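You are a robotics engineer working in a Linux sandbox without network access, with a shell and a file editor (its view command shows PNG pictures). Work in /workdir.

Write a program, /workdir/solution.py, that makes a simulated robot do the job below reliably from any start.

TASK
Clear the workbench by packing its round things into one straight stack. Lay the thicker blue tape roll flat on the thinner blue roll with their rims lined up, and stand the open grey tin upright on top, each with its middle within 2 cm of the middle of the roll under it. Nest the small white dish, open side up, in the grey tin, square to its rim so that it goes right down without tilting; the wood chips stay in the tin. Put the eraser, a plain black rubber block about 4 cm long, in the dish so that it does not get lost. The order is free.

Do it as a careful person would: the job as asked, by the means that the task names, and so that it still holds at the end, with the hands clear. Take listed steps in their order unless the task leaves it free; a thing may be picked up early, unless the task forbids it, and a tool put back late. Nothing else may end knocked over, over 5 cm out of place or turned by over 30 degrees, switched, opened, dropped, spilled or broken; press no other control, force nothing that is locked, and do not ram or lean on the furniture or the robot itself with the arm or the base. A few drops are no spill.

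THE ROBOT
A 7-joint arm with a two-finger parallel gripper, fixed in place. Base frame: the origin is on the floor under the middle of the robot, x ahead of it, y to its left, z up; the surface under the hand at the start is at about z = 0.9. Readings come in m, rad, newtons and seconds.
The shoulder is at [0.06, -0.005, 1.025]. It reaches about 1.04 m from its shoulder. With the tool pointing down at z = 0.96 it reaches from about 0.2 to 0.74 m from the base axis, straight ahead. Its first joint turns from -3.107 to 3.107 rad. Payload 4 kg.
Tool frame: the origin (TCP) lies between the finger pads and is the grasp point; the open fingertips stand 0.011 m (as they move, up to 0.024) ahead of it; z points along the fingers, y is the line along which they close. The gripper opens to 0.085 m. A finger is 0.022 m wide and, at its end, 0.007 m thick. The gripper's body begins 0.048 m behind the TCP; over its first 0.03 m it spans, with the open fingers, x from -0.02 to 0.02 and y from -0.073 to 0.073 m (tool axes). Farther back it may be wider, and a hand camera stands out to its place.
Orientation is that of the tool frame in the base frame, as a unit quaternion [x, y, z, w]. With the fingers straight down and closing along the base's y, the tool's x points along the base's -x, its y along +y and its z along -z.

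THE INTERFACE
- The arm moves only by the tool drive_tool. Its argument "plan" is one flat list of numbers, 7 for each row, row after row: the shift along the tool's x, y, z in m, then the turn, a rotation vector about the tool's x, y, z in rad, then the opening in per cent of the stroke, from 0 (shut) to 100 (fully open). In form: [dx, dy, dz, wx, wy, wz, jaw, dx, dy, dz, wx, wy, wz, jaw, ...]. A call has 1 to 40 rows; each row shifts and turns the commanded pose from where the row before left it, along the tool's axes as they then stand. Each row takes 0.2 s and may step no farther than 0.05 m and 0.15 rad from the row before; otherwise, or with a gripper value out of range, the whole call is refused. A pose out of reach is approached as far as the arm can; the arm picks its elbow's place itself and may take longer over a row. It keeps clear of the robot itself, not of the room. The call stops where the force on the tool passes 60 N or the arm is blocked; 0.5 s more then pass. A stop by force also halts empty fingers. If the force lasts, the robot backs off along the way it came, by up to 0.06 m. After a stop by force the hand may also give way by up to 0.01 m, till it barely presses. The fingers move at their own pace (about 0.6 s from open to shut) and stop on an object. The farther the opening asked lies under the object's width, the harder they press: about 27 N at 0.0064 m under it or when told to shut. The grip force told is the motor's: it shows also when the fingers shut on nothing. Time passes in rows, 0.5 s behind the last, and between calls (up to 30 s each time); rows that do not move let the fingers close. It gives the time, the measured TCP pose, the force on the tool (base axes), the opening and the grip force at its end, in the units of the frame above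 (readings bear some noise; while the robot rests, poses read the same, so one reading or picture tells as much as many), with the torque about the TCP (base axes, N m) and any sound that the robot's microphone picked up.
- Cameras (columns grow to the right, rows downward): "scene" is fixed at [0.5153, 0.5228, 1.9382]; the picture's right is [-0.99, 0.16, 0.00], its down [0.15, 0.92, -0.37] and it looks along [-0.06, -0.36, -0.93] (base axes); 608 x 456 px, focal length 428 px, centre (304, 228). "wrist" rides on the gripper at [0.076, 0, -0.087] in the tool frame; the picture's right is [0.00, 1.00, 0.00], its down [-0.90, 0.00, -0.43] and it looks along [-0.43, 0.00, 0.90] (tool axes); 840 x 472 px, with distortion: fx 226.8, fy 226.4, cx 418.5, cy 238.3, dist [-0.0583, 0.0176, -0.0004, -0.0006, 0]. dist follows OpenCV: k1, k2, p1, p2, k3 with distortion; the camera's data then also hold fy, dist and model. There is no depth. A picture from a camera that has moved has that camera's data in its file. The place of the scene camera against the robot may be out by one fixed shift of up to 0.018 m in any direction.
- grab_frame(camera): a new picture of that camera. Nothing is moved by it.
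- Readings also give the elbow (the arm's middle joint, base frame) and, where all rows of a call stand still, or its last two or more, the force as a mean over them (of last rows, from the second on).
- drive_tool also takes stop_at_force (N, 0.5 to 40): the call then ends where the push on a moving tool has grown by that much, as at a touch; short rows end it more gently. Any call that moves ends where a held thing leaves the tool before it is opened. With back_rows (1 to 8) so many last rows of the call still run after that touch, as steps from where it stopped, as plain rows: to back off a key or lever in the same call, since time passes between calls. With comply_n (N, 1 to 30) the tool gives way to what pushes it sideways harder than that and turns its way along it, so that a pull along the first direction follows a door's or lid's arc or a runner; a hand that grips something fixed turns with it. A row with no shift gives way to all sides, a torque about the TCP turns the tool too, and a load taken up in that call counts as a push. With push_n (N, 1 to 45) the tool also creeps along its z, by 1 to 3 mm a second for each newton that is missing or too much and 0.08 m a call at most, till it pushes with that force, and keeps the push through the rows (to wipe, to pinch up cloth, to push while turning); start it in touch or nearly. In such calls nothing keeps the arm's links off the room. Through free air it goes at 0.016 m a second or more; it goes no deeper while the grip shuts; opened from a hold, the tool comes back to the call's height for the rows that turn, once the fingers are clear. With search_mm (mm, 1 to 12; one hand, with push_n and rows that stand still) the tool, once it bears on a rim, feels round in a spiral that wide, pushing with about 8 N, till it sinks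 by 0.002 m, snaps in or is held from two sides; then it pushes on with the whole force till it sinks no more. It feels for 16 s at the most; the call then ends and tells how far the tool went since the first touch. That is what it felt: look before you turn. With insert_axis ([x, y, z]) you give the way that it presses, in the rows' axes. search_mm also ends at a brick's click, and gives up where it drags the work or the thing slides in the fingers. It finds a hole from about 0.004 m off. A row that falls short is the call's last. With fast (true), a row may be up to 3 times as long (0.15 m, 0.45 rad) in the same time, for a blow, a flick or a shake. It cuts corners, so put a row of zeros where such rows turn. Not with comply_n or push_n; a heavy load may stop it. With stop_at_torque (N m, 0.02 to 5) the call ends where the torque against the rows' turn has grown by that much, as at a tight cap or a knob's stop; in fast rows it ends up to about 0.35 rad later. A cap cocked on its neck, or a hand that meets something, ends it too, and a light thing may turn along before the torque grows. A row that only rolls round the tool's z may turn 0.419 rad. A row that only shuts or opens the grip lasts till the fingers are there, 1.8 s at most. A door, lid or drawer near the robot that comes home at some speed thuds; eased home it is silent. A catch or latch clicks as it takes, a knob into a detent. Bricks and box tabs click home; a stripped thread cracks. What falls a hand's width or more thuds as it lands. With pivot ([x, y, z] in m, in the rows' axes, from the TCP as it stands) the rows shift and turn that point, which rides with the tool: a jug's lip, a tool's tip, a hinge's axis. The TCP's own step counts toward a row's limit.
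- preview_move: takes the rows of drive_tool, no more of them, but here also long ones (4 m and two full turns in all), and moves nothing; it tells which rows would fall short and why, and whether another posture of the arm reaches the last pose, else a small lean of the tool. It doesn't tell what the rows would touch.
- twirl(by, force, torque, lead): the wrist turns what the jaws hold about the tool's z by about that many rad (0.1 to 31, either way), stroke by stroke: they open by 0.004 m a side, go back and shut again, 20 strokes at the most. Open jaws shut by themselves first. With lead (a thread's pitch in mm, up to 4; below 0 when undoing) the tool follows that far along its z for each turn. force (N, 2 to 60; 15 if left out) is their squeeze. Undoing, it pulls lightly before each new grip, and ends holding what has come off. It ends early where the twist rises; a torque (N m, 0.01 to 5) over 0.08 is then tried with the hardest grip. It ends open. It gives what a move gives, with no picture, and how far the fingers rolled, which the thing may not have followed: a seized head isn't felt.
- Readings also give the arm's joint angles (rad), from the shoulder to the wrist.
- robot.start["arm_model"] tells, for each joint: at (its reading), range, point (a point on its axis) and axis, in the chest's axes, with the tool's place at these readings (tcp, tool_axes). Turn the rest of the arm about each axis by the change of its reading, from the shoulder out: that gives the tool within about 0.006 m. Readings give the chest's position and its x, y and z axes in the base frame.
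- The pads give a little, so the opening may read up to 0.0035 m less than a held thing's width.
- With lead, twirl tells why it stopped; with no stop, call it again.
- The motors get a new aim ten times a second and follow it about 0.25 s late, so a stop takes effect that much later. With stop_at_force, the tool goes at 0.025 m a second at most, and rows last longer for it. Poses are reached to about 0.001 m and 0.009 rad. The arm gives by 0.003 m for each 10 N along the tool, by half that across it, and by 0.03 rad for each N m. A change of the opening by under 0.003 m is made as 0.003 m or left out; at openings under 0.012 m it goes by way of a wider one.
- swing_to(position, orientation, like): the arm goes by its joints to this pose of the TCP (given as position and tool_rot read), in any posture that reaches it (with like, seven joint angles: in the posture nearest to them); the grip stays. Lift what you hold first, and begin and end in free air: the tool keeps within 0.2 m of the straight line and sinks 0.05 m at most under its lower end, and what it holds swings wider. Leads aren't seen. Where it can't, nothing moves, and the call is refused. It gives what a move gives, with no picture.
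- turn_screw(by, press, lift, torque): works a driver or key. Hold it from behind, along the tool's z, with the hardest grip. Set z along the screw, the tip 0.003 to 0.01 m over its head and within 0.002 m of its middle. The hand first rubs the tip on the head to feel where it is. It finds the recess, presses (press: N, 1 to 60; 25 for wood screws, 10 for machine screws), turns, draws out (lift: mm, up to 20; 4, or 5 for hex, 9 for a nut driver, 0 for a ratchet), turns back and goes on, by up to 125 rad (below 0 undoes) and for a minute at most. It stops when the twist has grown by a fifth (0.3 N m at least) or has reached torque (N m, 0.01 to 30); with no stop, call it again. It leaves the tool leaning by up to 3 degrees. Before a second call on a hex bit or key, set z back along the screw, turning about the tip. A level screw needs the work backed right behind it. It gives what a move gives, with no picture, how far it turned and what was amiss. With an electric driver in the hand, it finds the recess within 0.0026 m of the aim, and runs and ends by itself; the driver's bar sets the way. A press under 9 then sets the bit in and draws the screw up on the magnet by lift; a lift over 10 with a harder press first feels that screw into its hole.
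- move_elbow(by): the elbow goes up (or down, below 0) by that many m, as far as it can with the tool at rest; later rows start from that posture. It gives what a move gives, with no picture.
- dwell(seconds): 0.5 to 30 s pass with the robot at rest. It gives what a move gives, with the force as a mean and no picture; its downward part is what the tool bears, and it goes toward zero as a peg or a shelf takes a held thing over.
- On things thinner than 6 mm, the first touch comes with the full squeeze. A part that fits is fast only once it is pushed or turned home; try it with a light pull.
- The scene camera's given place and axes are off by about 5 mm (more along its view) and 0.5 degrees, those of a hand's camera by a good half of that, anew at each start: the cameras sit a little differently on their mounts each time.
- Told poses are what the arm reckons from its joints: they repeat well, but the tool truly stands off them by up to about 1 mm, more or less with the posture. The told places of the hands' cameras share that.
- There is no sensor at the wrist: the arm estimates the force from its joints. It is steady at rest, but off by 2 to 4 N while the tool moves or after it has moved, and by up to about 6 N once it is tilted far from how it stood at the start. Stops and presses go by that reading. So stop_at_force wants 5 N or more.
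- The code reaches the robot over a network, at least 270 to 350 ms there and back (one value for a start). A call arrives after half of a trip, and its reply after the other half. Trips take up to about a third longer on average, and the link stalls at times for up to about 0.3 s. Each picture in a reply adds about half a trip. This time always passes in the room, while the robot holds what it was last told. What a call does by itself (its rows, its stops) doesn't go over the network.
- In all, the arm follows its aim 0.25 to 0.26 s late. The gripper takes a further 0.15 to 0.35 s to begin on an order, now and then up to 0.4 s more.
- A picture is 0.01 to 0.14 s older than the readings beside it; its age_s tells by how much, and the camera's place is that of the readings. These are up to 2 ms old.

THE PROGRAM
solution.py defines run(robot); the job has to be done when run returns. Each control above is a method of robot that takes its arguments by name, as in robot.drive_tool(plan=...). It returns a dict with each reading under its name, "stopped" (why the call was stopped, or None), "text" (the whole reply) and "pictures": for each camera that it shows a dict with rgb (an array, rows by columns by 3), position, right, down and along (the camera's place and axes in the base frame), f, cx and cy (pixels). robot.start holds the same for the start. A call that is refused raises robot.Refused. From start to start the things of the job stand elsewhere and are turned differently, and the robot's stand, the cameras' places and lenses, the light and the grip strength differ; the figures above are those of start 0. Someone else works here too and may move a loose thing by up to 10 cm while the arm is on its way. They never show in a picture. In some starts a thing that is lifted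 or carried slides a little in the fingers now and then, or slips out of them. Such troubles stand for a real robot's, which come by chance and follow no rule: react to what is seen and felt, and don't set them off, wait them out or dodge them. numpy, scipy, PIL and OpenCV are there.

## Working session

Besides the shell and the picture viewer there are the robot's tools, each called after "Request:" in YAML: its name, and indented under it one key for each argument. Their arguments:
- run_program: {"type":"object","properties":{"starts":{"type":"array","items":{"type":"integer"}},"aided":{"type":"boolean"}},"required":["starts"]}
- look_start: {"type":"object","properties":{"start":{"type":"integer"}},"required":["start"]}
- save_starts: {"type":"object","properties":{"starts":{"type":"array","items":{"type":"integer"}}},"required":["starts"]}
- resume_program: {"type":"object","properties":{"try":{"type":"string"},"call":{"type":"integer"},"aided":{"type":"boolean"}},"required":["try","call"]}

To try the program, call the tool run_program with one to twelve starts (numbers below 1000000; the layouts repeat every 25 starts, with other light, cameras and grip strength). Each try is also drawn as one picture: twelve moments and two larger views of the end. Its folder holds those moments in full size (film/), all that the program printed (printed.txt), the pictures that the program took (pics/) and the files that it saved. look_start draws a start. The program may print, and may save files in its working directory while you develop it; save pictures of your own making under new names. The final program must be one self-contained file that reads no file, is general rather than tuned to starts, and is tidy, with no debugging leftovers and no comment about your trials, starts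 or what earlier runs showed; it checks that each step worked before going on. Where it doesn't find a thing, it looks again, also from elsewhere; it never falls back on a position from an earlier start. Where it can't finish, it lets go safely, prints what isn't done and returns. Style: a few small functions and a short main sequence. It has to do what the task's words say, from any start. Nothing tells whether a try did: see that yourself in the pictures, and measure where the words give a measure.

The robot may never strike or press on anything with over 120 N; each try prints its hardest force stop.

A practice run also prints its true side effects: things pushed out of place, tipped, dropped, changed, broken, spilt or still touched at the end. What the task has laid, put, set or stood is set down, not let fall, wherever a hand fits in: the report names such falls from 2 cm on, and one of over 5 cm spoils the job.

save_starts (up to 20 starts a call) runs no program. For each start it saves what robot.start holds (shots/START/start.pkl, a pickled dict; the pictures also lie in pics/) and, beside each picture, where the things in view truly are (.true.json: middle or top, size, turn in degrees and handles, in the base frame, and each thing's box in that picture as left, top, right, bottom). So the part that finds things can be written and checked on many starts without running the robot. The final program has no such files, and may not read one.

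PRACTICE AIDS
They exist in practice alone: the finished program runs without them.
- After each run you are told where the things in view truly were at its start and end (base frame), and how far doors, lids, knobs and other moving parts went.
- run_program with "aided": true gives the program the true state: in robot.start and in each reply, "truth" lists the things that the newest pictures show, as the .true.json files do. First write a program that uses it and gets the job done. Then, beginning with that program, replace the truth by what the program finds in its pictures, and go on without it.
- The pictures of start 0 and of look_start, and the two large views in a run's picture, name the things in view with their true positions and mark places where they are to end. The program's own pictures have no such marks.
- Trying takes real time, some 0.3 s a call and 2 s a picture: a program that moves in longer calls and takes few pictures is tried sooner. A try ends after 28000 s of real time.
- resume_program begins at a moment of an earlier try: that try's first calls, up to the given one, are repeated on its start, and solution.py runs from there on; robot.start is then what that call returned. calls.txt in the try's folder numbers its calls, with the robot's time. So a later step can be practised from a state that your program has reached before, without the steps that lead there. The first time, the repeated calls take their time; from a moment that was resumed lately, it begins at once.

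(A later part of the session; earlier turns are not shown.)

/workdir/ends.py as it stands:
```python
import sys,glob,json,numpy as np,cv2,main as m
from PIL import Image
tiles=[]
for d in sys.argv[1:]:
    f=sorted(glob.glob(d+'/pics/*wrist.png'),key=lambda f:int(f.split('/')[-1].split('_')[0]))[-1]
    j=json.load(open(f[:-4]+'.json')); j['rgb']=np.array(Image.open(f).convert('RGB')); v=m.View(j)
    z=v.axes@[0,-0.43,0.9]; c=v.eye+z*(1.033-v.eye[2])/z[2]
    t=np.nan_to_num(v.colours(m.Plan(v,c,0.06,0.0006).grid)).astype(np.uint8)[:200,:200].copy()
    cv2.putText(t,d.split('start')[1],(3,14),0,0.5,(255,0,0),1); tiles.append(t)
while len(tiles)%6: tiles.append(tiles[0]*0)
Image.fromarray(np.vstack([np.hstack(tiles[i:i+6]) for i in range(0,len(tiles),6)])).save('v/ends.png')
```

View /workdir/v/ends_087.png

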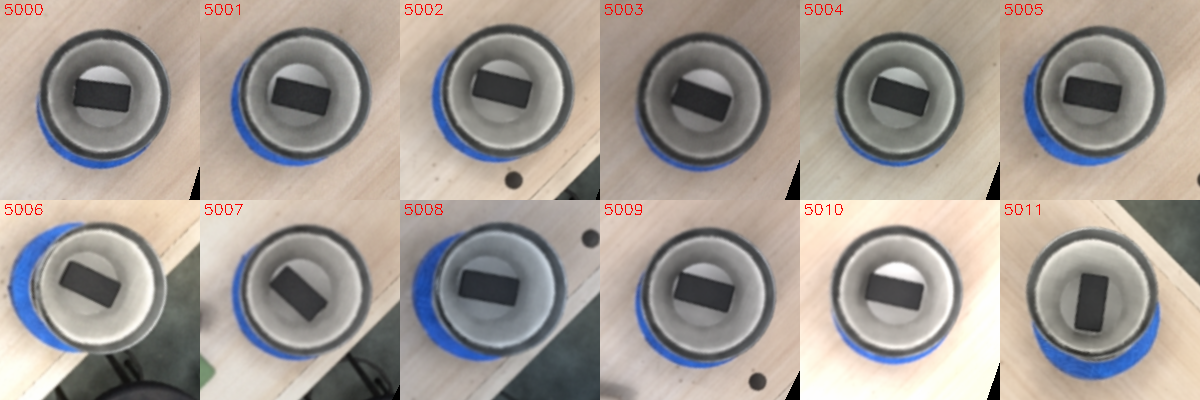

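View /workdir/runs/087_start5004/film.png

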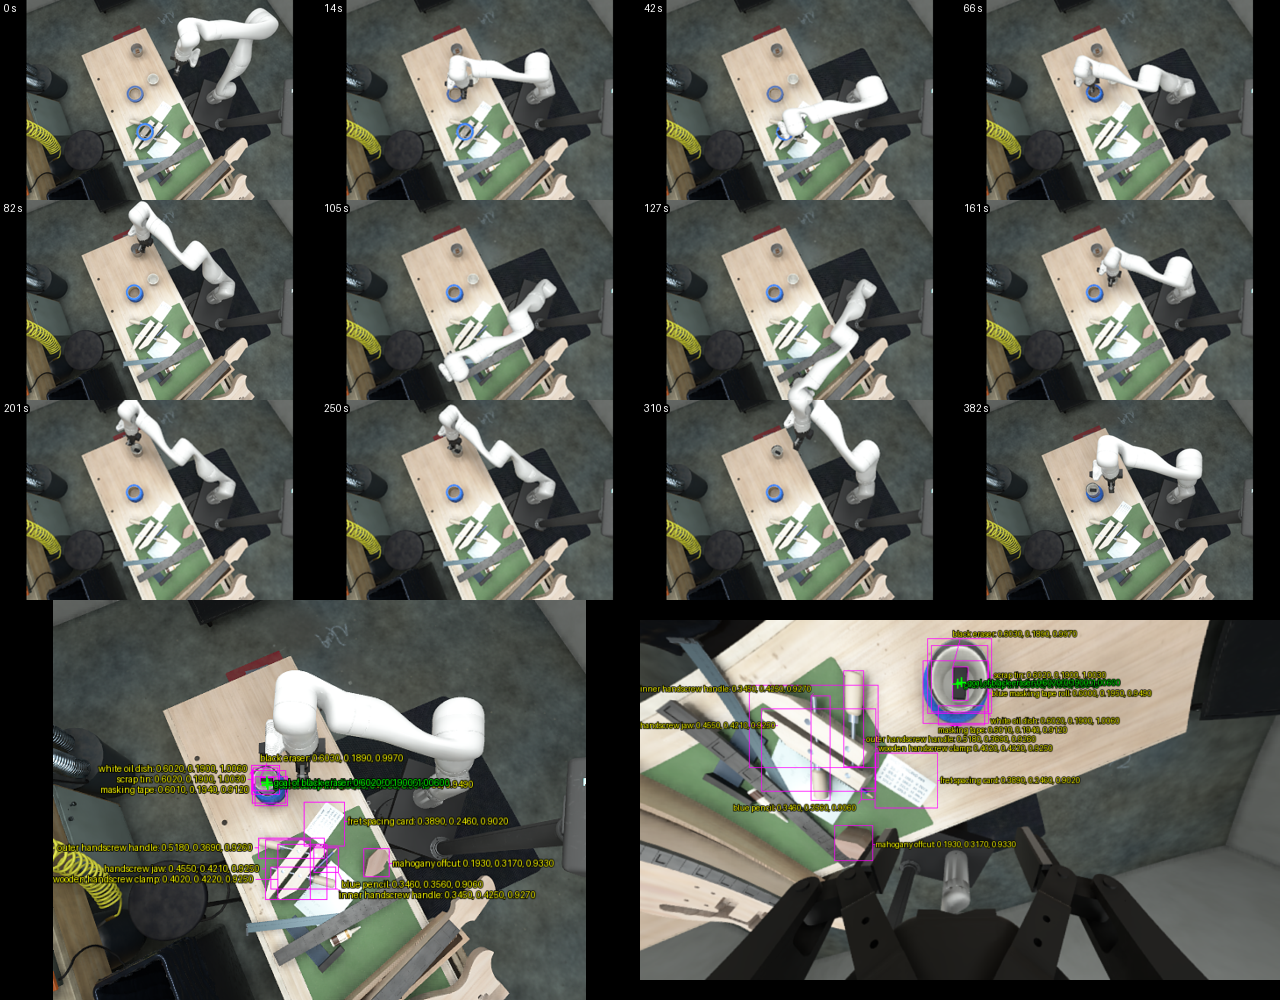

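```bash
cd /workdir; grep -B9 -A4 "slipped" runs/086_start4313/log.txt | cut -c1-210; echo; for n in 04 05 06 07 08; do echo -n "runs ${n}x: "; cat runs/${n}*/printed.txt 2>/dev/null | grep -o "the [a-z ]* slipped" | sort | uniq -c | tr '\n' ';'; echo " of $(ls -d runs/${n}* | wc -l)"; done; for s in 5004 5006 5007; do ls runs/087_start$s | tr '\n' ' '; cat runs/087_start$s/printed.txt; done
```

```text
279.9 PICK tin
282.0   mv 147   [0.7979 0.0152 1.0409] F [0.3, -0.8, 0.8] w 0.0846 g 0.0 held None j [ 0.2  0.8  0.5  0.9 -0.5  1.1  0.2]  
286.6   mv 148 G [0.7986 0.0153 0.9691] F [-0.7, -0.6, -0.2] w 0.0846 g 0.1 held None j [ 0.2  0.8  0.5  1.1 -0.5  0.9  0.3]  
289.7   mv 149 G [0.7985 0.0151 0.9498] F [-0.3, -0.7, 0.5] w 0.0846 g 0.0 held None j [ 0.3  0.8  0.5  1.1 -0.5  0.8  0.3]  
289.7 SETTLE -inf -
292.0   mv 150   [0.7987 0.0151 0.9511] F [-0.7, 0.0, 3.0] w 0.0788 g 41.8 held None j [ 0.3  0.8  0.5  1.1 -0.5  0.8  0.3]  
293.6   mv 151   [0.7975 0.0148 0.9721] F [-0.8, -0.6, -2.5] w 0.0788 g 42.1 held tin j [ 0.3  0.8  0.5  1.1 -0.5  0.9  0.3]  
293.6 PICKED tool tilt 28 w 0.0788 tin [0.796, 0.015, 0.951] t0
295.4   mv 152   [0.7973 0.0139 1.0389] F [-0.2, -0.1, -1.3] w 0.0659 g 0.1 held tin j [ 0.2  0.8  0.5  0.9 -0.5  1.1  0.2] stopped in row 4: the held thing left the tool; the commande 
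295.4 SAY Setback: the tin slipped out of the fingers
297.9   mv 153   [0.7972 0.0143 1.1013] F [-1.1, -1.4, 0.2] w 0.0659 g 0.0 held None j [ 0.2  0.8  0.5  0.7 -0.4  1.2  0.2]  
300.5   mv 154   [0.5094 0.0064 1.2006] F [0.2, -0.1, -0.7] w 0.0659 g 0.1 held None j [ 0.3  0.4  0.6  0.9 -0.2  1.9  0.2]  
302.1   mv 155   [0.5096 0.0063 1.2005] F [0.3, -0.1, -0.7] w 0.0846 g 0.2 held None j [ 0.3  0.4  0.6  0.9 -0.2  1.9  0.2]  
304.0 swing [ 0.3  0.1  0.3  1.1 -0.   2.   0.1] None

runs 04x:       4 the dish slipped;      4 the tin slipped; of 51
runs 05x:       1 the dish slipped;     10 the tin slipped; of 46
runs 06x:  of 10
runs 07x:  of 20
runs 08x:       2 the dish slipped;      5 the tin slipped; of 36
calls.txt film film.png pics printed.txt solution.py Setback: the tin slipped out of the fingers
Setback: the tin slipped out of the fingers
Done.
calls.txt film film.png pics printed.txt solution.py Setback: the tin slipped out of the fingers
Done.
calls.txt film film.png pics printed.txt solution.py Setback: the tin slipped out of the fingers
Done.
```

Request:
run_program:
  starts: [5012,5013,5014,5015,5016,5017,5018,5019,5020,5021,5022,5023]

```text
start 5012: the program ran to its end; ended at 333 s after 178 calls; force stops 0; side effects: none; picture: runs/088_start5012/film.png
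truly, at the start (base frame, m): blue masking tape roll middle [0.48, 0.441, 0.971], turned -45.0 degrees; masking tape middle [0.822, 0.263, 0.912], turned -4.0 degrees; scrap tin middle [0.736, -0.029, 0.93], turned -153.0 degrees; white oil dish middle [0.704, 0.169, 0.918], turned -84.0 degrees; black eraser middle [0.303, 0.663, 0.914], turned -39.0 degrees; mahogany offcut middle [0.228, 0.352, 0.933], turned -90.0 degrees; blue pencil middle [0.381, 0.391, 0.906], turned -117.0 degrees; fret spacing card middle [0.425, 0.281, 0.902], turned -107.0 degrees; inner handscrew handle middle [0.38, 0.461, 0.927], turned to -0.0 degrees (shut 0.0, open 360.0); spiral notepad middle [0.336, 0.499, 0.905], turned -111.0 degrees; wooden handscrew clamp middle [0.438, 0.458, 0.925], turned -108.0 degrees; loose ebony fretboard middle [0.268, 0.554, 0.912], turned -132.0 degrees; green bench mat middle [0.247, 0.554, 0.901], turned -45.0 degrees; handscrew jaw middle [0.49, 0.456, 0.925], turned to -0.0 degrees (shut -12.0, open 38.0); small glue bottle middle [0.246, 0.591, 0.911], turned -133.0 degrees; outer handscrew handle middle [0.553, 0.404, 0.926], turned to -0.0 degrees (shut 0.0, open 360.0)
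truly, at the end (base frame, m): blue masking tape roll middle [0.822, 0.262, 0.949], turned -65.0 degrees; masking tape middle [0.822, 0.263, 0.912], turned -4.0 degrees; scrap tin middle [0.825, 0.255, 1.003], turned -130.0 degrees; white oil dish middle [0.825, 0.255, 1.005], turned -79.0 degrees; black eraser middle [0.826, 0.255, 0.997], turned -160.0 degrees; fret spacing card middle [0.425, 0.281, 0.902], turned -107.0 degrees; outer handscrew handle middle [0.553, 0.404, 0.926], turned to -0.0 degrees (shut 0.0, open 360.0); blue pencil middle [0.381, 0.391, 0.906], turned -117.0 degrees; wooden handscrew clamp middle [0.438, 0.458, 0.925], turned -108.0 degrees; handscrew jaw middle [0.49, 0.456, 0.925], turned to -0.0 degrees (shut -12.0, open 38.0); mahogany offcut middle [0.228, 0.352, 0.933], turned -90.0 degrees; inner handscrew handle middle [0.38, 0.461, 0.927], turned to 0.0 degrees (shut 0.0, open 360.0)
truly, parts that move: inner handscrew handle turns from 0 (shut) to 360 (open) degrees: -0 at the start, -0 to -0 on the way, 0 at the end; handscrew jaw turns from -12 (shut) to 38 (open) degrees: -0 at the start, -0 to -0 on the way, -0 at the end; outer handscrew handle turns from 0 (shut) to 360 (open) degrees: -0 at the start, -0 to -0 on the way, -0 at the end
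Done.

start 5013: the program ran to its end; ended at 336 s after 173 calls; force stops 0; side effects: none; picture: runs/088_start5013/film.png
truly, at the start (base frame, m): blue masking tape roll middle [0.516, 0.405, 0.971], turned -45.0 degrees; masking tape middle [0.827, 0.178, 0.912], turned 92.0 degrees; scrap tin middle [0.798, 0.013, 0.93], turned -134.0 degrees; white oil dish middle [0.56, 0.064, 0.918], turned -27.0 degrees; black eraser middle [0.339, 0.627, 0.914], turned -39.0 degrees; mahogany offcut middle [0.263, 0.317, 0.933], turned -90.0 degrees; loose ebony fretboard middle [0.304, 0.518, 0.912], turned -132.0 degrees; guitar neck middle [0.076, 0.551, 0.976], turned 63.0 degrees; green bench mat middle [0.282, 0.519, 0.901], turned -45.0 degrees; inner handscrew handle middle [0.416, 0.425, 0.927], turned to -0.0 degrees (shut 0.0, open 360.0); spiral notepad middle [0.371, 0.464, 0.905], turned -111.0 degrees; blue pencil middle [0.417, 0.356, 0.906], turned -117.0 degrees; small glue bottle middle [0.282, 0.555, 0.911], turned -133.0 degrees; wooden handscrew clamp middle [0.473, 0.422, 0.925], turned -108.0 degrees; fret spacing card middle [0.46, 0.246, 0.902], turned -107.0 degrees; handscrew jaw middle [0.526, 0.421, 0.925], turned to -0.0 degrees (shut -12.0, open 38.0)
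truly, at the end (base frame, m): blue masking tape roll middle [0.829, 0.181, 0.949], turned -70.0 degrees; masking tape middle [0.827, 0.178, 0.912], turned 92.0 degrees; scrap tin middle [0.827, 0.176, 1.003], turned -119.0 degrees; white oil dish middle [0.827, 0.176, 1.005], turned -16.0 degrees; black eraser middle [0.826, 0.178, 0.997], turned -161.0 degrees; fret spacing card middle [0.46, 0.246, 0.902], turned -107.0 degrees; outer handscrew handle middle [0.588, 0.369, 0.926], turned to -0.0 degrees (shut 0.0, open 360.0); blue pencil middle [0.417, 0.356, 0.906], turned -117.0 degrees; mahogany offcut middle [0.263, 0.317, 0.933], turned -90.0 degrees; wooden handscrew clamp middle [0.473, 0.422, 0.925], turned -108.0 degrees; handscrew jaw middle [0.526, 0.421, 0.925], turned to -0.0 degrees (shut -12.0, open 38.0); inner handscrew handle middle [0.416, 0.425, 0.927], turned to 0.0 degrees (shut 0.0, open 360.0)
truly, parts that move: inner handscrew handle turns from 0 (shut) to 360 (open) degrees: -0 at the start, -0 to -0 on the way, 0 at the end; handscrew jaw turns from -12 (shut) to 38 (open) degrees: -0 at the start, -0 to -0 on the way, -0 at the end; outer handscrew handle turns from 0 (shut) to 360 (open) degrees: -0 at the start, -0 to -0 on the way, -0 at the end
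Done.

start 5014: the program ran to its end; ended at 351 s after 182 calls; force stops 0; side effects: none; picture: runs/088_start5014/film.png
truly, at the start (base frame, m): blue masking tape roll middle [0.48, 0.37, 0.971], turned -45.0 degrees; masking tape middle [0.782, 0.077, 0.912], turned 38.0 degrees; scrap tin middle [0.657, -0.111, 0.93], turned -121.0 degrees; white oil dish middle [0.521, 0.05, 0.918], turned -170.0 degrees; black eraser middle [0.303, 0.592, 0.914], turned -39.0 degrees; fret spacing card middle [0.425, 0.211, 0.902], turned -107.0 degrees; wood chip middle [0.641, -0.102, 0.908], turned -121.0 degrees; wood chip middle [0.657, -0.111, 0.908], turned -117.0 degrees; wood chip middle [0.672, -0.12, 0.908], turned -113.0 degrees; mahogany offcut middle [0.228, 0.282, 0.933], turned -90.0 degrees; blue pencil middle [0.381, 0.32, 0.906], turned -117.0 degrees; blue bar clamp pad middle [0.521, -0.11, 0.747], slid to -0.0 (shut 0.0, open 0.025); blue bar clamp middle [0.46, -0.049, 0.734], turned -45.0 degrees
truly, at the end (base frame, m): blue masking tape roll middle [0.783, 0.075, 0.949], turned -75.0 degrees; masking tape middle [0.782, 0.077, 0.912], turned 38.0 degrees; scrap tin middle [0.784, 0.069, 1.003], turned -104.0 degrees; white oil dish middle [0.784, 0.069, 1.005], turned 179.0 degrees; black eraser middle [0.782, 0.068, 0.997], turned 177.0 degrees; fret spacing card middle [0.425, 0.211, 0.902], turned -107.0 degrees; outer handscrew handle middle [0.553, 0.333, 0.926], turned to 0.0 degrees (shut 0.0, open 360.0); blue pencil middle [0.381, 0.32, 0.906], turned -117.0 degrees; handscrew jaw middle [0.49, 0.386, 0.925], turned to 0.0 degrees (shut -12.0, open 38.0); wooden handscrew clamp middle [0.438, 0.387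, 0.925], turned -108.0 degrees
truly, parts that move: blue bar clamp pad slides from 0 (shut) to 25 (open) mm: -0 at the start, -0 to -0 on the way, -0 at the end; inner handscrew handle turns from 0 (shut) to 360 (open) degrees: -0 at the start, -0 to -0 on the way, 0 at the end; handscrew jaw turns from -12 (shut) to 38 (open) degrees: -0 at the start, -0 to -0 on the way, 0 at the end; outer handscrew handle turns from 0 (shut) to 360 (open) degrees: -0 at the start, -0 to -0 on the way, 0 at the end
Done.

start 5015: the program ran to its end; ended at 301 s after 167 calls; force stops 0; side effects: none; picture: runs/088_start5015/film.png
truly, at the start (base frame, m): blue masking tape roll middle [0.445, 0.405, 0.971], turned -45.0 degrees; masking tape middle [0.682, 0.098, 0.912], turned 50.0 degrees; scrap tin middle [0.517, 0.015, 0.93], turned -174.0 degrees; white oil dish middle [0.458, 0.124, 0.918], turned -143.0 degrees; black eraser middle [0.268, 0.627, 0.914], turned -39.0 degrees; fret spacing card middle [0.389, 0.246, 0.902], turned -107.0 degrees; blue pencil middle [0.346, 0.356, 0.906], turned -117.0 degrees; wooden handscrew clamp middle [0.402, 0.422, 0.925], turned -108.0 degrees; inner handscrew handle middle [0.345, 0.425, 0.927], turned to -0.0 degrees (shut 0.0, open 360.0); outer handscrew handle middle [0.518, 0.369, 0.926], turned to -0.0 degrees (shut 0.0, open 360.0); handscrew jaw middle [0.455, 0.421, 0.925], turned to -0.0 degrees (shut -12.0, open 38.0); mahogany offcut middle [0.193, 0.317, 0.933], turned -90.0 degrees; spiral notepad middle [0.301, 0.464, 0.905], turned -111.0 degrees; wood chip middle [0.515, 0.033, 0.908], turned -174.0 degrees; wood chip middle [0.517, 0.015, 0.908], turned -170.0 degrees; loose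 ebony fretboard middle [0.233, 0.518, 0.912], turned -132.0 degrees
truly, at the end (base frame, m): blue masking tape roll middle [0.682, 0.1, 0.949], turned -77.0 degrees; masking tape middle [0.682, 0.098, 0.912], turned 50.0 degrees; scrap tin middle [0.682, 0.094, 1.003], turned -166.0 degrees; white oil dish middle [0.682, 0.094, 1.005], turned -141.0 degrees; black eraser middle [0.683, 0.094, 0.997], turned -160.0 degrees; fret spacing card middle [0.389, 0.246, 0.902], turned -107.0 degrees; outer handscrew handle middle [0.518, 0.369, 0.926], turned to -0.0 degrees (shut 0.0, open 360.0); blue pencil middle [0.346, 0.356, 0.906], turned -117.0 degrees; handscrew jaw middle [0.455, 0.421, 0.925], turned to -0.0 degrees (shut -12.0, open 38.0)
truly, parts that move: inner handscrew handle turns from 0 (shut) to 360 (open) degrees: -0 at the start, -0 to -0 on the way, -0 at the end; outer handscrew handle turns from 0 (shut) to 360 (open) degrees: -0 at the start, -0 to -0 on the way, -0 at the end; handscrew jaw turns from -12 (shut) to 38 (open) degrees: -0 at the start, -0 to -0 on the way, -0 at the end
Done.

start 5016: the program ran to its end; ended at 331 s after 182 calls; force stops 0; side effects: none; picture: runs/088_start5016/film.png
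truly, at the start (base frame, m): blue masking tape roll middle [0.48, 0.37, 0.971], turned -45.0 degrees; masking tape middle [0.73, 0.263, 0.912], turned -58.0 degrees; scrap tin middle [0.749, 0.011, 0.93], turned 78.0 degrees; white oil dish middle [0.651, 0.1, 0.918], turned 156.0 degrees; black eraser middle [0.303, 0.592, 0.914], turned -39.0 degrees; fret spacing card middle [0.425, 0.211, 0.902], turned -107.0 degrees; blue bar clamp pad middle [0.521, -0.11, 0.747], slid to -0.0 (shut 0.0, open 0.025)
truly, at the end (base frame, m): blue masking tape roll middle [0.733, 0.265, 0.949], turned -64.0 degrees; masking tape middle [0.73, 0.263, 0.912], turned -58.0 degrees; scrap tin middle [0.732, 0.259, 1.003], turned 100.0 degrees; white oil dish middle [0.732, 0.259, 1.005], turned 177.0 degrees; black eraser middle [0.732, 0.26, 0.997], turned -148.0 degrees; fret spacing card middle [0.425, 0.211, 0.902], turned -107.0 degrees; outer handscrew handle middle [0.553, 0.333, 0.926], turned to -0.0 degrees (shut 0.0, open 360.0); blue pencil middle [0.381, 0.32, 0.906], turned -117.0 degrees; wooden handscrew clamp middle [0.438, 0.387, 0.925], turned -108.0 degrees; handscrew jaw middle [0.49, 0.386, 0.925], turned to -0.0 degrees (shut -12.0, open 38.0); inner handscrew handle middle [0.38, 0.39, 0.927], turned to 0.0 degrees (shut 0.0, open 360.0); mahogany offcut middle [0.228, 0.282, 0.933], turned -90.0 degrees; spiral notepad middle [0.336, 0.429, 0.905], turned -111.0 degrees
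truly, parts that move: blue bar clamp pad slides from 0 (shut) to 25 (open) mm: -0 at the start, -0 to -0 on the way, -0 at the end; outer handscrew handle turns from 0 (shut) to 360 (open) degrees: -0 at the start, -0 to -0 on the way, -0 at the end; handscrew jaw turns from -12 (shut) to 38 (open) degrees: -0 at the start, -0 to -0 on the way, -0 at the end; inner handscrew handle turns from 0 (shut) to 360 (open) degrees: -0 at the start, -0 to -0 on the way, 0 at the end; blue bar clamp handle turns from 0 (shut) to 360 (open) degrees: -0 at the start, -0 to -0 on the way, -0 at the end; blue bar clamp jaw slides from 0 (shut) to 420 (open) mm: 0 at the start, 0 to 0 on the way, 0 at the end
Setback: the dish slipped out of the fingers
Done.

start 5017: the program ran to its end; ended at 299 s after 161 calls; force stops 0; side effects: none; picture: runs/088_start5017/film.png
truly, at the start (base frame, m): blue masking tape roll middle [0.48, 0.441, 0.971], turned -45.0 degrees; masking tape middle [0.79, 0.283, 0.912], turned 149.0 degrees; scrap tin middle [0.79, -0.046, 0.93], turned 123.0 degrees; white oil dish middle [0.657, 0.212, 0.918], turned -52.0 degrees; black eraser middle [0.303, 0.663, 0.914], turned -39.0 degrees; fret spacing card middle [0.425, 0.281, 0.902], turned -107.0 degrees; mahogany offcut middle [0.228, 0.352, 0.933], turned -90.0 degrees; blue pencil middle [0.381, 0.391, 0.906], turned -117.0 degrees
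truly, at the end (base frame, m): blue masking tape roll middle [0.79, 0.284, 0.949], turned -66.0 degrees; masking tape middle [0.791, 0.283, 0.912], turned 149.0 degrees; scrap tin middle [0.793, 0.278, 1.003], turned 147.0 degrees; white oil dish middle [0.793, 0.278, 1.005], turned -59.0 degrees; black eraser middle [0.793, 0.279, 0.997], turned -167.0 degrees; fret spacing card middle [0.425, 0.281, 0.902], turned -107.0 degrees; outer handscrew handle middle [0.553, 0.404, 0.926], turned to 0.0 degrees (shut 0.0, open 360.0); blue pencil middle [0.381, 0.391, 0.906], turned -117.0 degrees; wooden handscrew clamp middle [0.438, 0.458, 0.925], turned -108.0 degrees; handscrew jaw middle [0.49, 0.456, 0.925], turned to 0.0 degrees (shut -12.0, open 38.0); mahogany offcut middle [0.228, 0.352, 0.933], turned -90.0 degrees; inner handscrew handle middle [0.38, 0.461, 0.927], turned to 0.0 degrees (shut 0.0, open 360.0)
truly, parts that move: inner handscrew handle turns from 0 (shut) to 360 (open) degrees: -0 at the start, -0 to -0 on the way, 0 at the end; handscrew jaw turns from -12 (shut) to 38 (open) degrees: -0 at the start, -0 to -0 on the way, 0 at the end; outer handscrew handle turns from 0 (shut) to 360 (open) degrees: -0 at the start, -0 to -0 on the way, 0 at the end
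Done.

start 5018: the program ran to its end; ended at 346 s after 181 calls; force stops 0; side effects: none; picture: runs/088_start5018/film.png
truly, at the start (base frame, m): blue masking tape roll middle [0.601, 0.222, 0.971], turned -90.0 degrees; masking tape middle [0.729, -0.201, 0.912], turned -83.0 degrees; scrap tin middle [0.586, -0.229, 0.93], turned 159.0 degrees; white oil dish middle [0.374, -0.031, 0.918], turned 109.0 degrees; black eraser middle [0.633, 0.504, 0.914], turned -84.0 degrees; wood chip middle [0.592, -0.212, 0.908], turned 159.0 degrees; wood chip middle [0.586, -0.229, 0.908], turned 163.0 degrees; wood chip middle [0.579, -0.246, 0.908], turned 167.0 degrees; fret spacing card middle [0.449, 0.148, 0.902], turned -152.0 degrees
truly, at the end (base frame, m): blue masking tape roll middle [0.73, -0.2, 0.949], turned -125.0 degrees; masking tape middle [0.729, -0.201, 0.912], turned -83.0 degrees; scrap tin middle [0.729, -0.205, 1.003], turned 166.0 degrees; white oil dish middle [0.729, -0.205, 1.005], turned 88.0 degrees; black eraser middle [0.728, -0.205, 0.997], turned 153.0 degrees; fret spacing card middle [0.449, 0.148, 0.902], turned -152.0 degrees; outer handscrew handle middle [0.627, 0.144, 0.926], turned to -0.0 degrees (shut 0.0, open 360.0)
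truly, parts that move: outer handscrew handle turns from 0 (shut) to 360 (open) degrees: -0 at the start, -0 to -0 on the way, -0 at the end; handscrew jaw turns from -12 (shut) to 38 (open) degrees: -0 at the start, -0 to -0 on the way, -0 at the end; inner handscrew handle turns from 0 (shut) to 360 (open) degrees: -0 at the start, -0 to -0 on the way, 0 at the end
Done.

start 5019: the program ran to its end; ended at 372 s after 208 calls; force stops 0; side effects: none; picture: runs/088_start5019/film.png
truly, at the start (base frame, m): blue masking tape roll middle [0.48, 0.37, 0.971], turned -45.0 degrees; masking tape middle [0.682, 0.298, 0.912], turned -45.0 degrees; scrap tin middle [0.747, -0.009, 0.93], turned 165.0 degrees; white oil dish middle [0.528, 0.032, 0.918], turned 82.0 degrees; black eraser middle [0.303, 0.592, 0.914], turned -39.0 degrees; fret spacing card middle [0.425, 0.21, 0.902], turned -107.0 degrees; blue pencil middle [0.381, 0.32, 0.906], turned -117.0 degrees; wooden handscrew clamp middle [0.438, 0.387, 0.925], turned -108.0 degrees; inner handscrew handle middle [0.38, 0.39, 0.927], turned to -0.0 degrees (shut 0.0, open 360.0); mahogany offcut middle [0.228, 0.281, 0.933], turned -90.0 degrees; handscrew jaw middle [0.49, 0.386, 0.925], turned to -0.0 degrees (shut -12.0, open 38.0); outer handscrew handle middle [0.553, 0.333, 0.926], turned to -0.0 degrees (shut 0.0, open 360.0); spiral notepad middle [0.336, 0.428, 0.905], turned -111.0 degrees; loose ebony fretboard middle [0.268, 0.483, 0.912], turned -132.0 degrees; green bench mat middle [0.247, 0.483, 0.901], turned -45.0 degrees; steel hook rule middle [0.41, 0.545, 0.907], turned -155.0 degrees
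truly, at the end (base frame, m): blue masking tape roll middle [0.685, 0.297, 0.949], turned -57.0 degrees; masking tape middle [0.682, 0.298, 0.912], turned -45.0 degrees; scrap tin middle [0.687, 0.293, 1.003], turned -180.0 degrees; white oil dish middle [0.687, 0.293, 1.006], turned 103.0 degrees; black eraser middle [0.687, 0.293, 0.997], turned -155.0 degrees; fret spacing card middle [0.425, 0.21, 0.902], turned -107.0 degrees; outer handscrew handle middle [0.553, 0.333, 0.926], turned to 0.0 degrees (shut 0.0, open 360.0); blue pencil middle [0.381, 0.32, 0.906], turned -117.0 degrees; wooden handscrew clamp middle [0.438, 0.387, 0.925], turned -108.0 degrees; handscrew jaw middle [0.49, 0.386, 0.925], turned to 0.0 degrees (shut -12.0, open 38.0); inner handscrew handle middle [0.38, 0.39, 0.927], turned to -0.0 degrees (shut 0.0, open 360.0); mahogany offcut middle [0.228, 0.281, 0.933], turned -90.0 degrees; spiral notepad middle [0.336, 0.428, 0.905], turned -111.0 degrees
truly, parts that move: inner handscrew handle turns from 0 (shut) to 360 (open) degrees: -0 at the start, -0 to -0 on the way, -0 at the end; handscrew jaw turns from -12 (shut) to 38 (open) degrees: -0 at the start, -0 to -0 on the way, 0 at the end; outer handscrew handle turns from 0 (shut) to 360 (open) degrees: -0 at the start, -0 to -0 on the way, 0 at the end
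Setback: the tin slipped out of the fingers
Done.

start 5020: the program ran to its end; ended at 327 s after 170 calls; force stops 0; side effects: none; picture: runs/088_start5020/film.png
truly, at the start (base frame, m): blue masking tape roll middle [0.48, 0.37, 0.971], turned -45.0 degrees; masking tape middle [0.733, 0.008, 0.912], turned 14.0 degrees; scrap tin middle [0.62, -0.115, 0.93], turned -43.0 degrees; white oil dish middle [0.588, 0.14, 0.918], turned -126.0 degrees; black eraser middle [0.303, 0.592, 0.914], turned -39.0 degrees; wood chip middle [0.608, -0.128, 0.908], turned -43.0 degrees; wood chip middle [0.62, -0.115, 0.908], turned -39.0 degrees; wood chip middle [0.632, -0.102, 0.908], turned -35.0 degrees; fret spacing card middle [0.425, 0.211, 0.902], turned -107.0 degrees
truly, at the end (base frame, m): blue masking tape roll middle [0.734, 0.011, 0.949], turned -82.0 degrees; masking tape middle [0.733, 0.008, 0.912], turned 14.0 degrees; scrap tin middle [0.734, 0.004, 1.003], turned -29.0 degrees; white oil dish middle [0.734, 0.004, 1.005], turned -132.0 degrees; black eraser middle [0.733, 0.004, 0.997], turned -169.0 degrees; fret spacing card middle [0.425, 0.211, 0.902], turned -107.0 degrees; outer handscrew handle middle [0.553, 0.333, 0.926], turned to -0.0 degrees (shut 0.0, open 360.0)
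truly, parts that move: outer handscrew handle turns from 0 (shut) to 360 (open) degrees: -0 at the start, -0 to -0 on the way, -0 at the end; blue bar clamp pad slides from 0 (shut) to 25 (open) mm: -0 at the start, -0 to -0 on the way, -0 at the end; blue bar clamp handle turns from 0 (shut) to 360 (open) degrees: -0 at the start, -0 to -0 on the way, -0 at the end; blue bar clamp jaw slides from 0 (shut) to 420 (open) mm: 0 at the start, 0 to 0 on the way, 0 at the end; handscrew jaw turns from -12 (shut) to 38 (open) degrees: -0 at the start, -0 to -0 on the way, -0 at the end; inner handscrew handle turns from 0 (shut) to 360 (open) degrees: -0 at the start, -0 to -0 on the way, 0 at the end
Done.

start 5021: the program ran to its end; ended at 363 s after 198 calls; force stops 0; side effects: none; picture: runs/088_start5021/film.png
truly, at the start (base frame, m): blue masking tape roll middle [0.516, 0.405, 0.971], turned -45.0 degrees; masking tape middle [0.784, 0.308, 0.912], turned -15.0 degrees; scrap tin middle [0.751, -0.107, 0.93], turned -134.0 degrees; white oil dish middle [0.68, 0.16, 0.918], turned -23.0 degrees; black eraser middle [0.338, 0.627, 0.914], turned -39.0 degrees; fret spacing card middle [0.46, 0.246, 0.902], turned -107.0 degrees; mahogany offcut middle [0.263, 0.317, 0.933], turned -90.0 degrees
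truly, at the end (base frame, m): blue masking tape roll middle [0.784, 0.308, 0.949], turned -57.0 degrees; masking tape middle [0.784, 0.308, 0.912], turned -15.0 degrees; scrap tin middle [0.785, 0.3, 1.003], turned -105.0 degrees; white oil dish middle [0.785, 0.3, 1.006], turned -28.0 degrees; black eraser middle [0.785, 0.3, 0.997], turned -170.0 degrees; fret spacing card middle [0.46, 0.246, 0.902], turned -107.0 degrees; blue pencil middle [0.416, 0.356, 0.906], turned -117.0 degrees; outer handscrew handle middle [0.588, 0.369, 0.926], turned to -0.0 degrees (shut 0.0, open 360.0); wooden handscrew clamp middle [0.473, 0.422, 0.925], turned -108.0 degrees; mahogany offcut middle [0.263, 0.317, 0.933], turned -90.0 degrees; handscrew jaw middle [0.525, 0.421, 0.925], turned to -0.0 degrees (shut -12.0, open 38.0); inner handscrew handle middle [0.416, 0.425, 0.927], turned to 0.0 degrees (shut 0.0, open 360.0); spiral notepad middle [0.371, 0.464, 0.905], turned -111.0 degrees
truly, parts that move: outer handscrew handle turns from 0 (shut) to 360 (open) degrees: -0 at the start, -0 to -0 on the way, -0 at the end; handscrew jaw turns from -12 (shut) to 38 (open) degrees: -0 at the start, -0 to -0 on the way, -0 at the end; inner handscrew handle turns from 0 (shut) to 360 (open) degrees: -0 at the start, -0 to -0 on the way, 0 at the end
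Done.

start 5022: the program ran to its end; ended at 301 s after 165 calls; force stops 0; side effects: none; picture: runs/088_start5022/film.png
truly, at the start (base frame, m): blue masking tape roll middle [0.516, 0.405, 0.971], turned -45.0 degrees; masking tape middle [0.788, 0.274, 0.912], turned -49.0 degrees; scrap tin middle [0.781, 0.0, 0.93], turned 95.0 degrees; white oil dish middle [0.571, 0.095, 0.918], turned 76.0 degrees; black eraser middle [0.339, 0.627, 0.914], turned -39.0 degrees; fret spacing card middle [0.46, 0.246, 0.902], turned -107.0 degrees; mahogany offcut middle [0.263, 0.317, 0.933], turned -90.0 degrees; blue pencil middle [0.417, 0.356, 0.906], turned -117.0 degrees; inner handscrew handle middle [0.416, 0.425, 0.927], turned to -0.0 degrees (shut 0.0, open 360.0); wooden handscrew clamp middle [0.473, 0.422, 0.925], turned -108.0 degrees; handscrew jaw middle [0.526, 0.421, 0.925], turned to -0.0 degrees (shut -12.0, open 38.0); outer handscrew handle middle [0.588, 0.369, 0.926], turned to -0.0 degrees (shut 0.0, open 360.0); spiral notepad middle [0.371, 0.464, 0.905], turned -111.0 degrees; loose ebony fretboard middle [0.304, 0.518, 0.912], turned -132.0 degrees; green bench mat middle [0.282, 0.519, 0.901], turned -45.0 degrees; small glue bottle middle [0.282, 0.555, 0.911], turned -133.0 degrees
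truly, at the end (base frame, m): blue masking tape roll middle [0.788, 0.276, 0.949], turned -61.0 degrees; masking tape middle [0.788, 0.274, 0.912], turned -49.0 degrees; scrap tin middle [0.79, 0.271, 1.003], turned 122.0 degrees; white oil dish middle [0.79, 0.271, 1.005], turned 97.0 degrees; black eraser middle [0.789, 0.271, 0.997], turned -148.0 degrees; fret spacing card middle [0.46, 0.246, 0.902], turned -107.0 degrees; outer handscrew handle middle [0.588, 0.369, 0.926], turned to -0.0 degrees (shut 0.0, open 360.0); blue pencil middle [0.417, 0.356, 0.906], turned -117.0 degrees; mahogany offcut middle [0.263, 0.317, 0.933], turned -90.0 degrees; wooden handscrew clamp middle [0.473, 0.422, 0.925], turned -108.0 degrees; handscrew jaw middle [0.525, 0.421, 0.925], turned to -0.0 degrees (shut -12.0, open 38.0); inner handscrew handle middle [0.416, 0.425, 0.927], turned to 0.0 degrees (shut 0.0, open 360.0); spiral notepad middle [0.371, 0.464, 0.905], turned -111.0 degrees
truly, parts that move: inner handscrew handle turns from 0 (shut) to 360 (open) degrees: -0 at the start, -0 to -0 on the way, 0 at the end; handscrew jaw turns from -12 (shut) to 38 (open) degrees: -0 at the start, -0 to -0 on the way, -0 at the end; outer handscrew handle turns from 0 (shut) to 360 (open) degrees: -0 at the start, -0 to -0 on the way, -0 at the end
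Done.

start 5023: the program ran to its end; ended at 443 s after 234 calls; force stops 0; side effects: none; picture: runs/088_start5023/film.png
truly, at the start (base frame, m): blue masking tape roll middle [0.48, 0.37, 0.971], turned -45.0 degrees; masking tape middle [0.714, 0.116, 0.912], turned 54.0 degrees; scrap tin middle [0.688, -0.159, 0.93], turned 52.0 degrees; white oil dish middle [0.496, 0.031, 0.918], turned -114.0 degrees; black eraser middle [0.303, 0.592, 0.914], turned -39.0 degrees; wood chip middle [0.674, -0.148, 0.908], turned 60.0 degrees; wood chip middle [0.688, -0.159, 0.908], turned 56.0 degrees; wood chip middle [0.702, -0.17, 0.908], turned 52.0 degrees; blue bar clamp pad middle [0.521, -0.11, 0.747], slid to -0.0 (shut 0.0, open 0.025); blue bar clamp jaw middle [0.548, -0.137, 0.734], slid to 0.0 (shut 0.0, open 0.42); blue bar clamp handle middle [0.588, -0.177, 0.747], turned to -0.0 degrees (shut 0.0, open 360.0); fret spacing card middle [0.425, 0.211, 0.902], turned -107.0 degrees
truly, at the end (base frame, m): blue masking tape roll middle [0.714, 0.121, 0.949], turned -73.0 degrees; masking tape middle [0.714, 0.116, 0.912], turned 54.0 degrees; scrap tin middle [0.716, 0.115, 1.003], turned 69.0 degrees; white oil dish middle [0.716, 0.115, 1.006], turned -111.0 degrees; black eraser middle [0.715, 0.115, 0.997], turned -173.0 degrees; fret spacing card middle [0.425, 0.211, 0.902], turned -107.0 degrees; outer handscrew handle middle [0.553, 0.333, 0.926], turned to -0.0 degrees (shut 0.0, open 360.0); blue pencil middle [0.381, 0.32, 0.906], turned -117.0 degrees; handscrew jaw middle [0.49, 0.386, 0.925], turned to -0.0 degrees (shut -12.0, open 38.0); wooden handscrew clamp middle [0.438, 0.387, 0.925], turned -108.0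 degrees; mahogany offcut middle [0.228, 0.282, 0.933], turned -90.0 degrees; inner handscrew handle middle [0.38, 0.39, 0.927], turned to 0.0 degrees (shut 0.0, open 360.0)
truly, parts that move: blue bar clamp pad slides from 0 (shut) to 25 (open) mm: -0 at the start, -0 to -0 on the way, -0 at the end; blue bar clamp jaw slides from 0 (shut) to 420 (open) mm: 0 at the start, 0 to 0 on the way, 0 at the end; blue bar clamp handle turns from 0 (shut) to 360 (open) degrees: -0 at the start, -0 to -0 on the way, -0 at the end; outer handscrew handle turns from 0 (shut) to 360 (open) degrees: -0 at the start, -0 to -0 on the way, -0 at the end; handscrew jaw turns from -12 (shut) to 38 (open) degrees: -0 at the start, -0 to -0 on the way, -0 at the end; inner handscrew handle turns from 0 (shut) to 360 (open) degrees: -0 at the start, -0 to -0 on the way, 0 at the end
Setback: the tin slipped out of the fingers
Done.
```

```bash
cd /workdir; python3 ends.py runs/088*
```

```text
(no output)
```

View /workdir/v/ends.png

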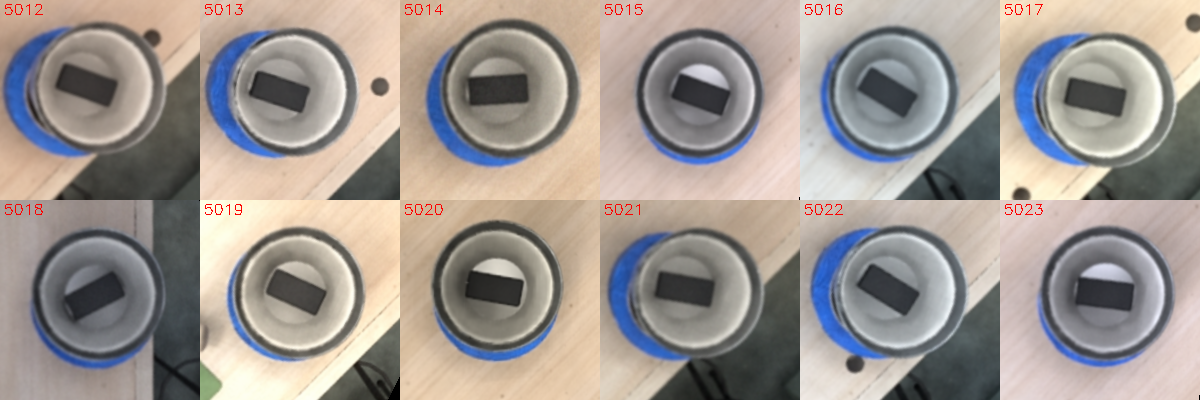

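```bash
cd /workdir && cmp solution.py main_v6.py && echo same && wc -l solution.py && python3 -m py_compile solution.py && echo compiles && grep -nE "open\(|pickle|truth|imwrite|\.save\(|np\.load|start [0-9]|trial" solution.py; echo "grep done"; sed -n 1,30p solution.py; tail -n 60 solution.py
```

```text
same
769 solution.py
compiles
grep done
"""Stack the tape rolls and the tin, with the dish in the tin and the eraser in the dish."""
from collections import namedtuple
from contextlib import suppress
from itertools import product

import cv2
import numpy as np
from scipy.ndimage import maximum_filter, minimum_filter
from scipy.optimize import least_squares
from scipy.spatial import ConvexHull
from scipy.spatial.transform import Rotation

UP = np.array([0.0, 0.0, 1.0])
SHOULDER = np.array([0.06, -0.005, 1.025])
CAMERA = np.array([0.076, 0.0, -0.087])  # the wrist camera, in tool axes
HAND_LENGTH = 0.31  # wrist to TCP
ARM_LENGTH = 0.715  # shoulder to wrist, with the elbow still a little bent
OPEN = 0.085
FINGER_WIDTH = 0.022
TABLE = 0.9
TRAVEL = TABLE + 0.14  # TCP height at which hand and load pass over the bench
STACKED = TABLE + 0.1  # of the round things, only the tin on the rolls has its top above this
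TOUCH, PRESS, PUSH = 6, 20, 30  # N
MAX_ATTEMPTS, MAX_VAIN_SEARCHES, MAX_PRESSES = 15, 6, 45

# radius: of the circle that shows best from above (on a roll, where tape meets core)
# rests: heights over the table at which the thing's foot is looked for
Thing = namedtuple('Thing', 'name radius height rests')
THIN = Thing('thin roll', 0.0415, 0.025, (0.0,))
THICK = Thing('thick roll', 0.0391, 0.048, (0.0, 0.012, 0.024, 0.036, 0.048, 0.06))
    bench.seen[thing] = source._replace(top=destination.top + (thing.height - GRIPS[thing].sink) * UP)
    bench.doubted |= {onto} - set(ROLLS)


def steps_left(arm, bench, slack):
    """What remains to be done, as the bench looks now; the rolls may be out of line by slack."""
    if arm.tin_lifted and bench.recall(TIN).top[2] > STACKED:  # it hides the rolls
        bench.doubted -= set(ROLLS)
    thin, thick = bench.recall(THIN).top, bench.recall(THICK).top
    if apart(thick, thin) > slack or abs(thick[2] - thin[2] - THICK.height) > 0.007:
        return STEPS
    tin = bench.recall(TIN)
    if shows_chips(tin):
        return STEPS[2:] if shows_eraser(upright_dish(arm, bench)) else STEPS[1:]
    if not shows_eraser(tin):
        return (ERASER, TIN), (TIN, THICK)
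    return STEPS[3:] if apart(tin.top, thick) > 0.014 else ()


def recover(arm):
    """Set down what is still held and get clear of the bench."""
    with suppress(Setback):
        if arm.load:
            put_back(arm)
    with suppress(Setback):
        if arm.load:
            let_go(arm)
        arm.withdraw()
        arm.set_fingers(OPEN)
        arm.unfold()


def report(steps, bench):
    undone = [f'{thing.name} to {onto.name}' for thing, onto in steps]
    if not bench.dish_down:
        undone.append('dish right down')
    print(f"Not done or not confirmed: {', '.join(undone)}." if undone else 'Done.')


def run(robot):
    arm = Arm(robot)
    bench = Bench(arm)
    arm.unfold()
    for attempt in range(MAX_ATTEMPTS):
        steps = STEPS
        try:
            if not arm.camera_shift.any():
                calibrate(arm, bench)
            steps = steps_left(arm, bench, 0.004 + 0.001 * attempt)
            if not steps:
                break
            transfer(arm, bench, *steps[0])
        except Setback as trouble:
            print('Setback:', trouble)
            recover(arm)
            if bench.vain_searches >= MAX_VAIN_SEARCHES:
                break
    with suppress(Setback):
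        arm.withdraw()
    report(steps, bench)
```

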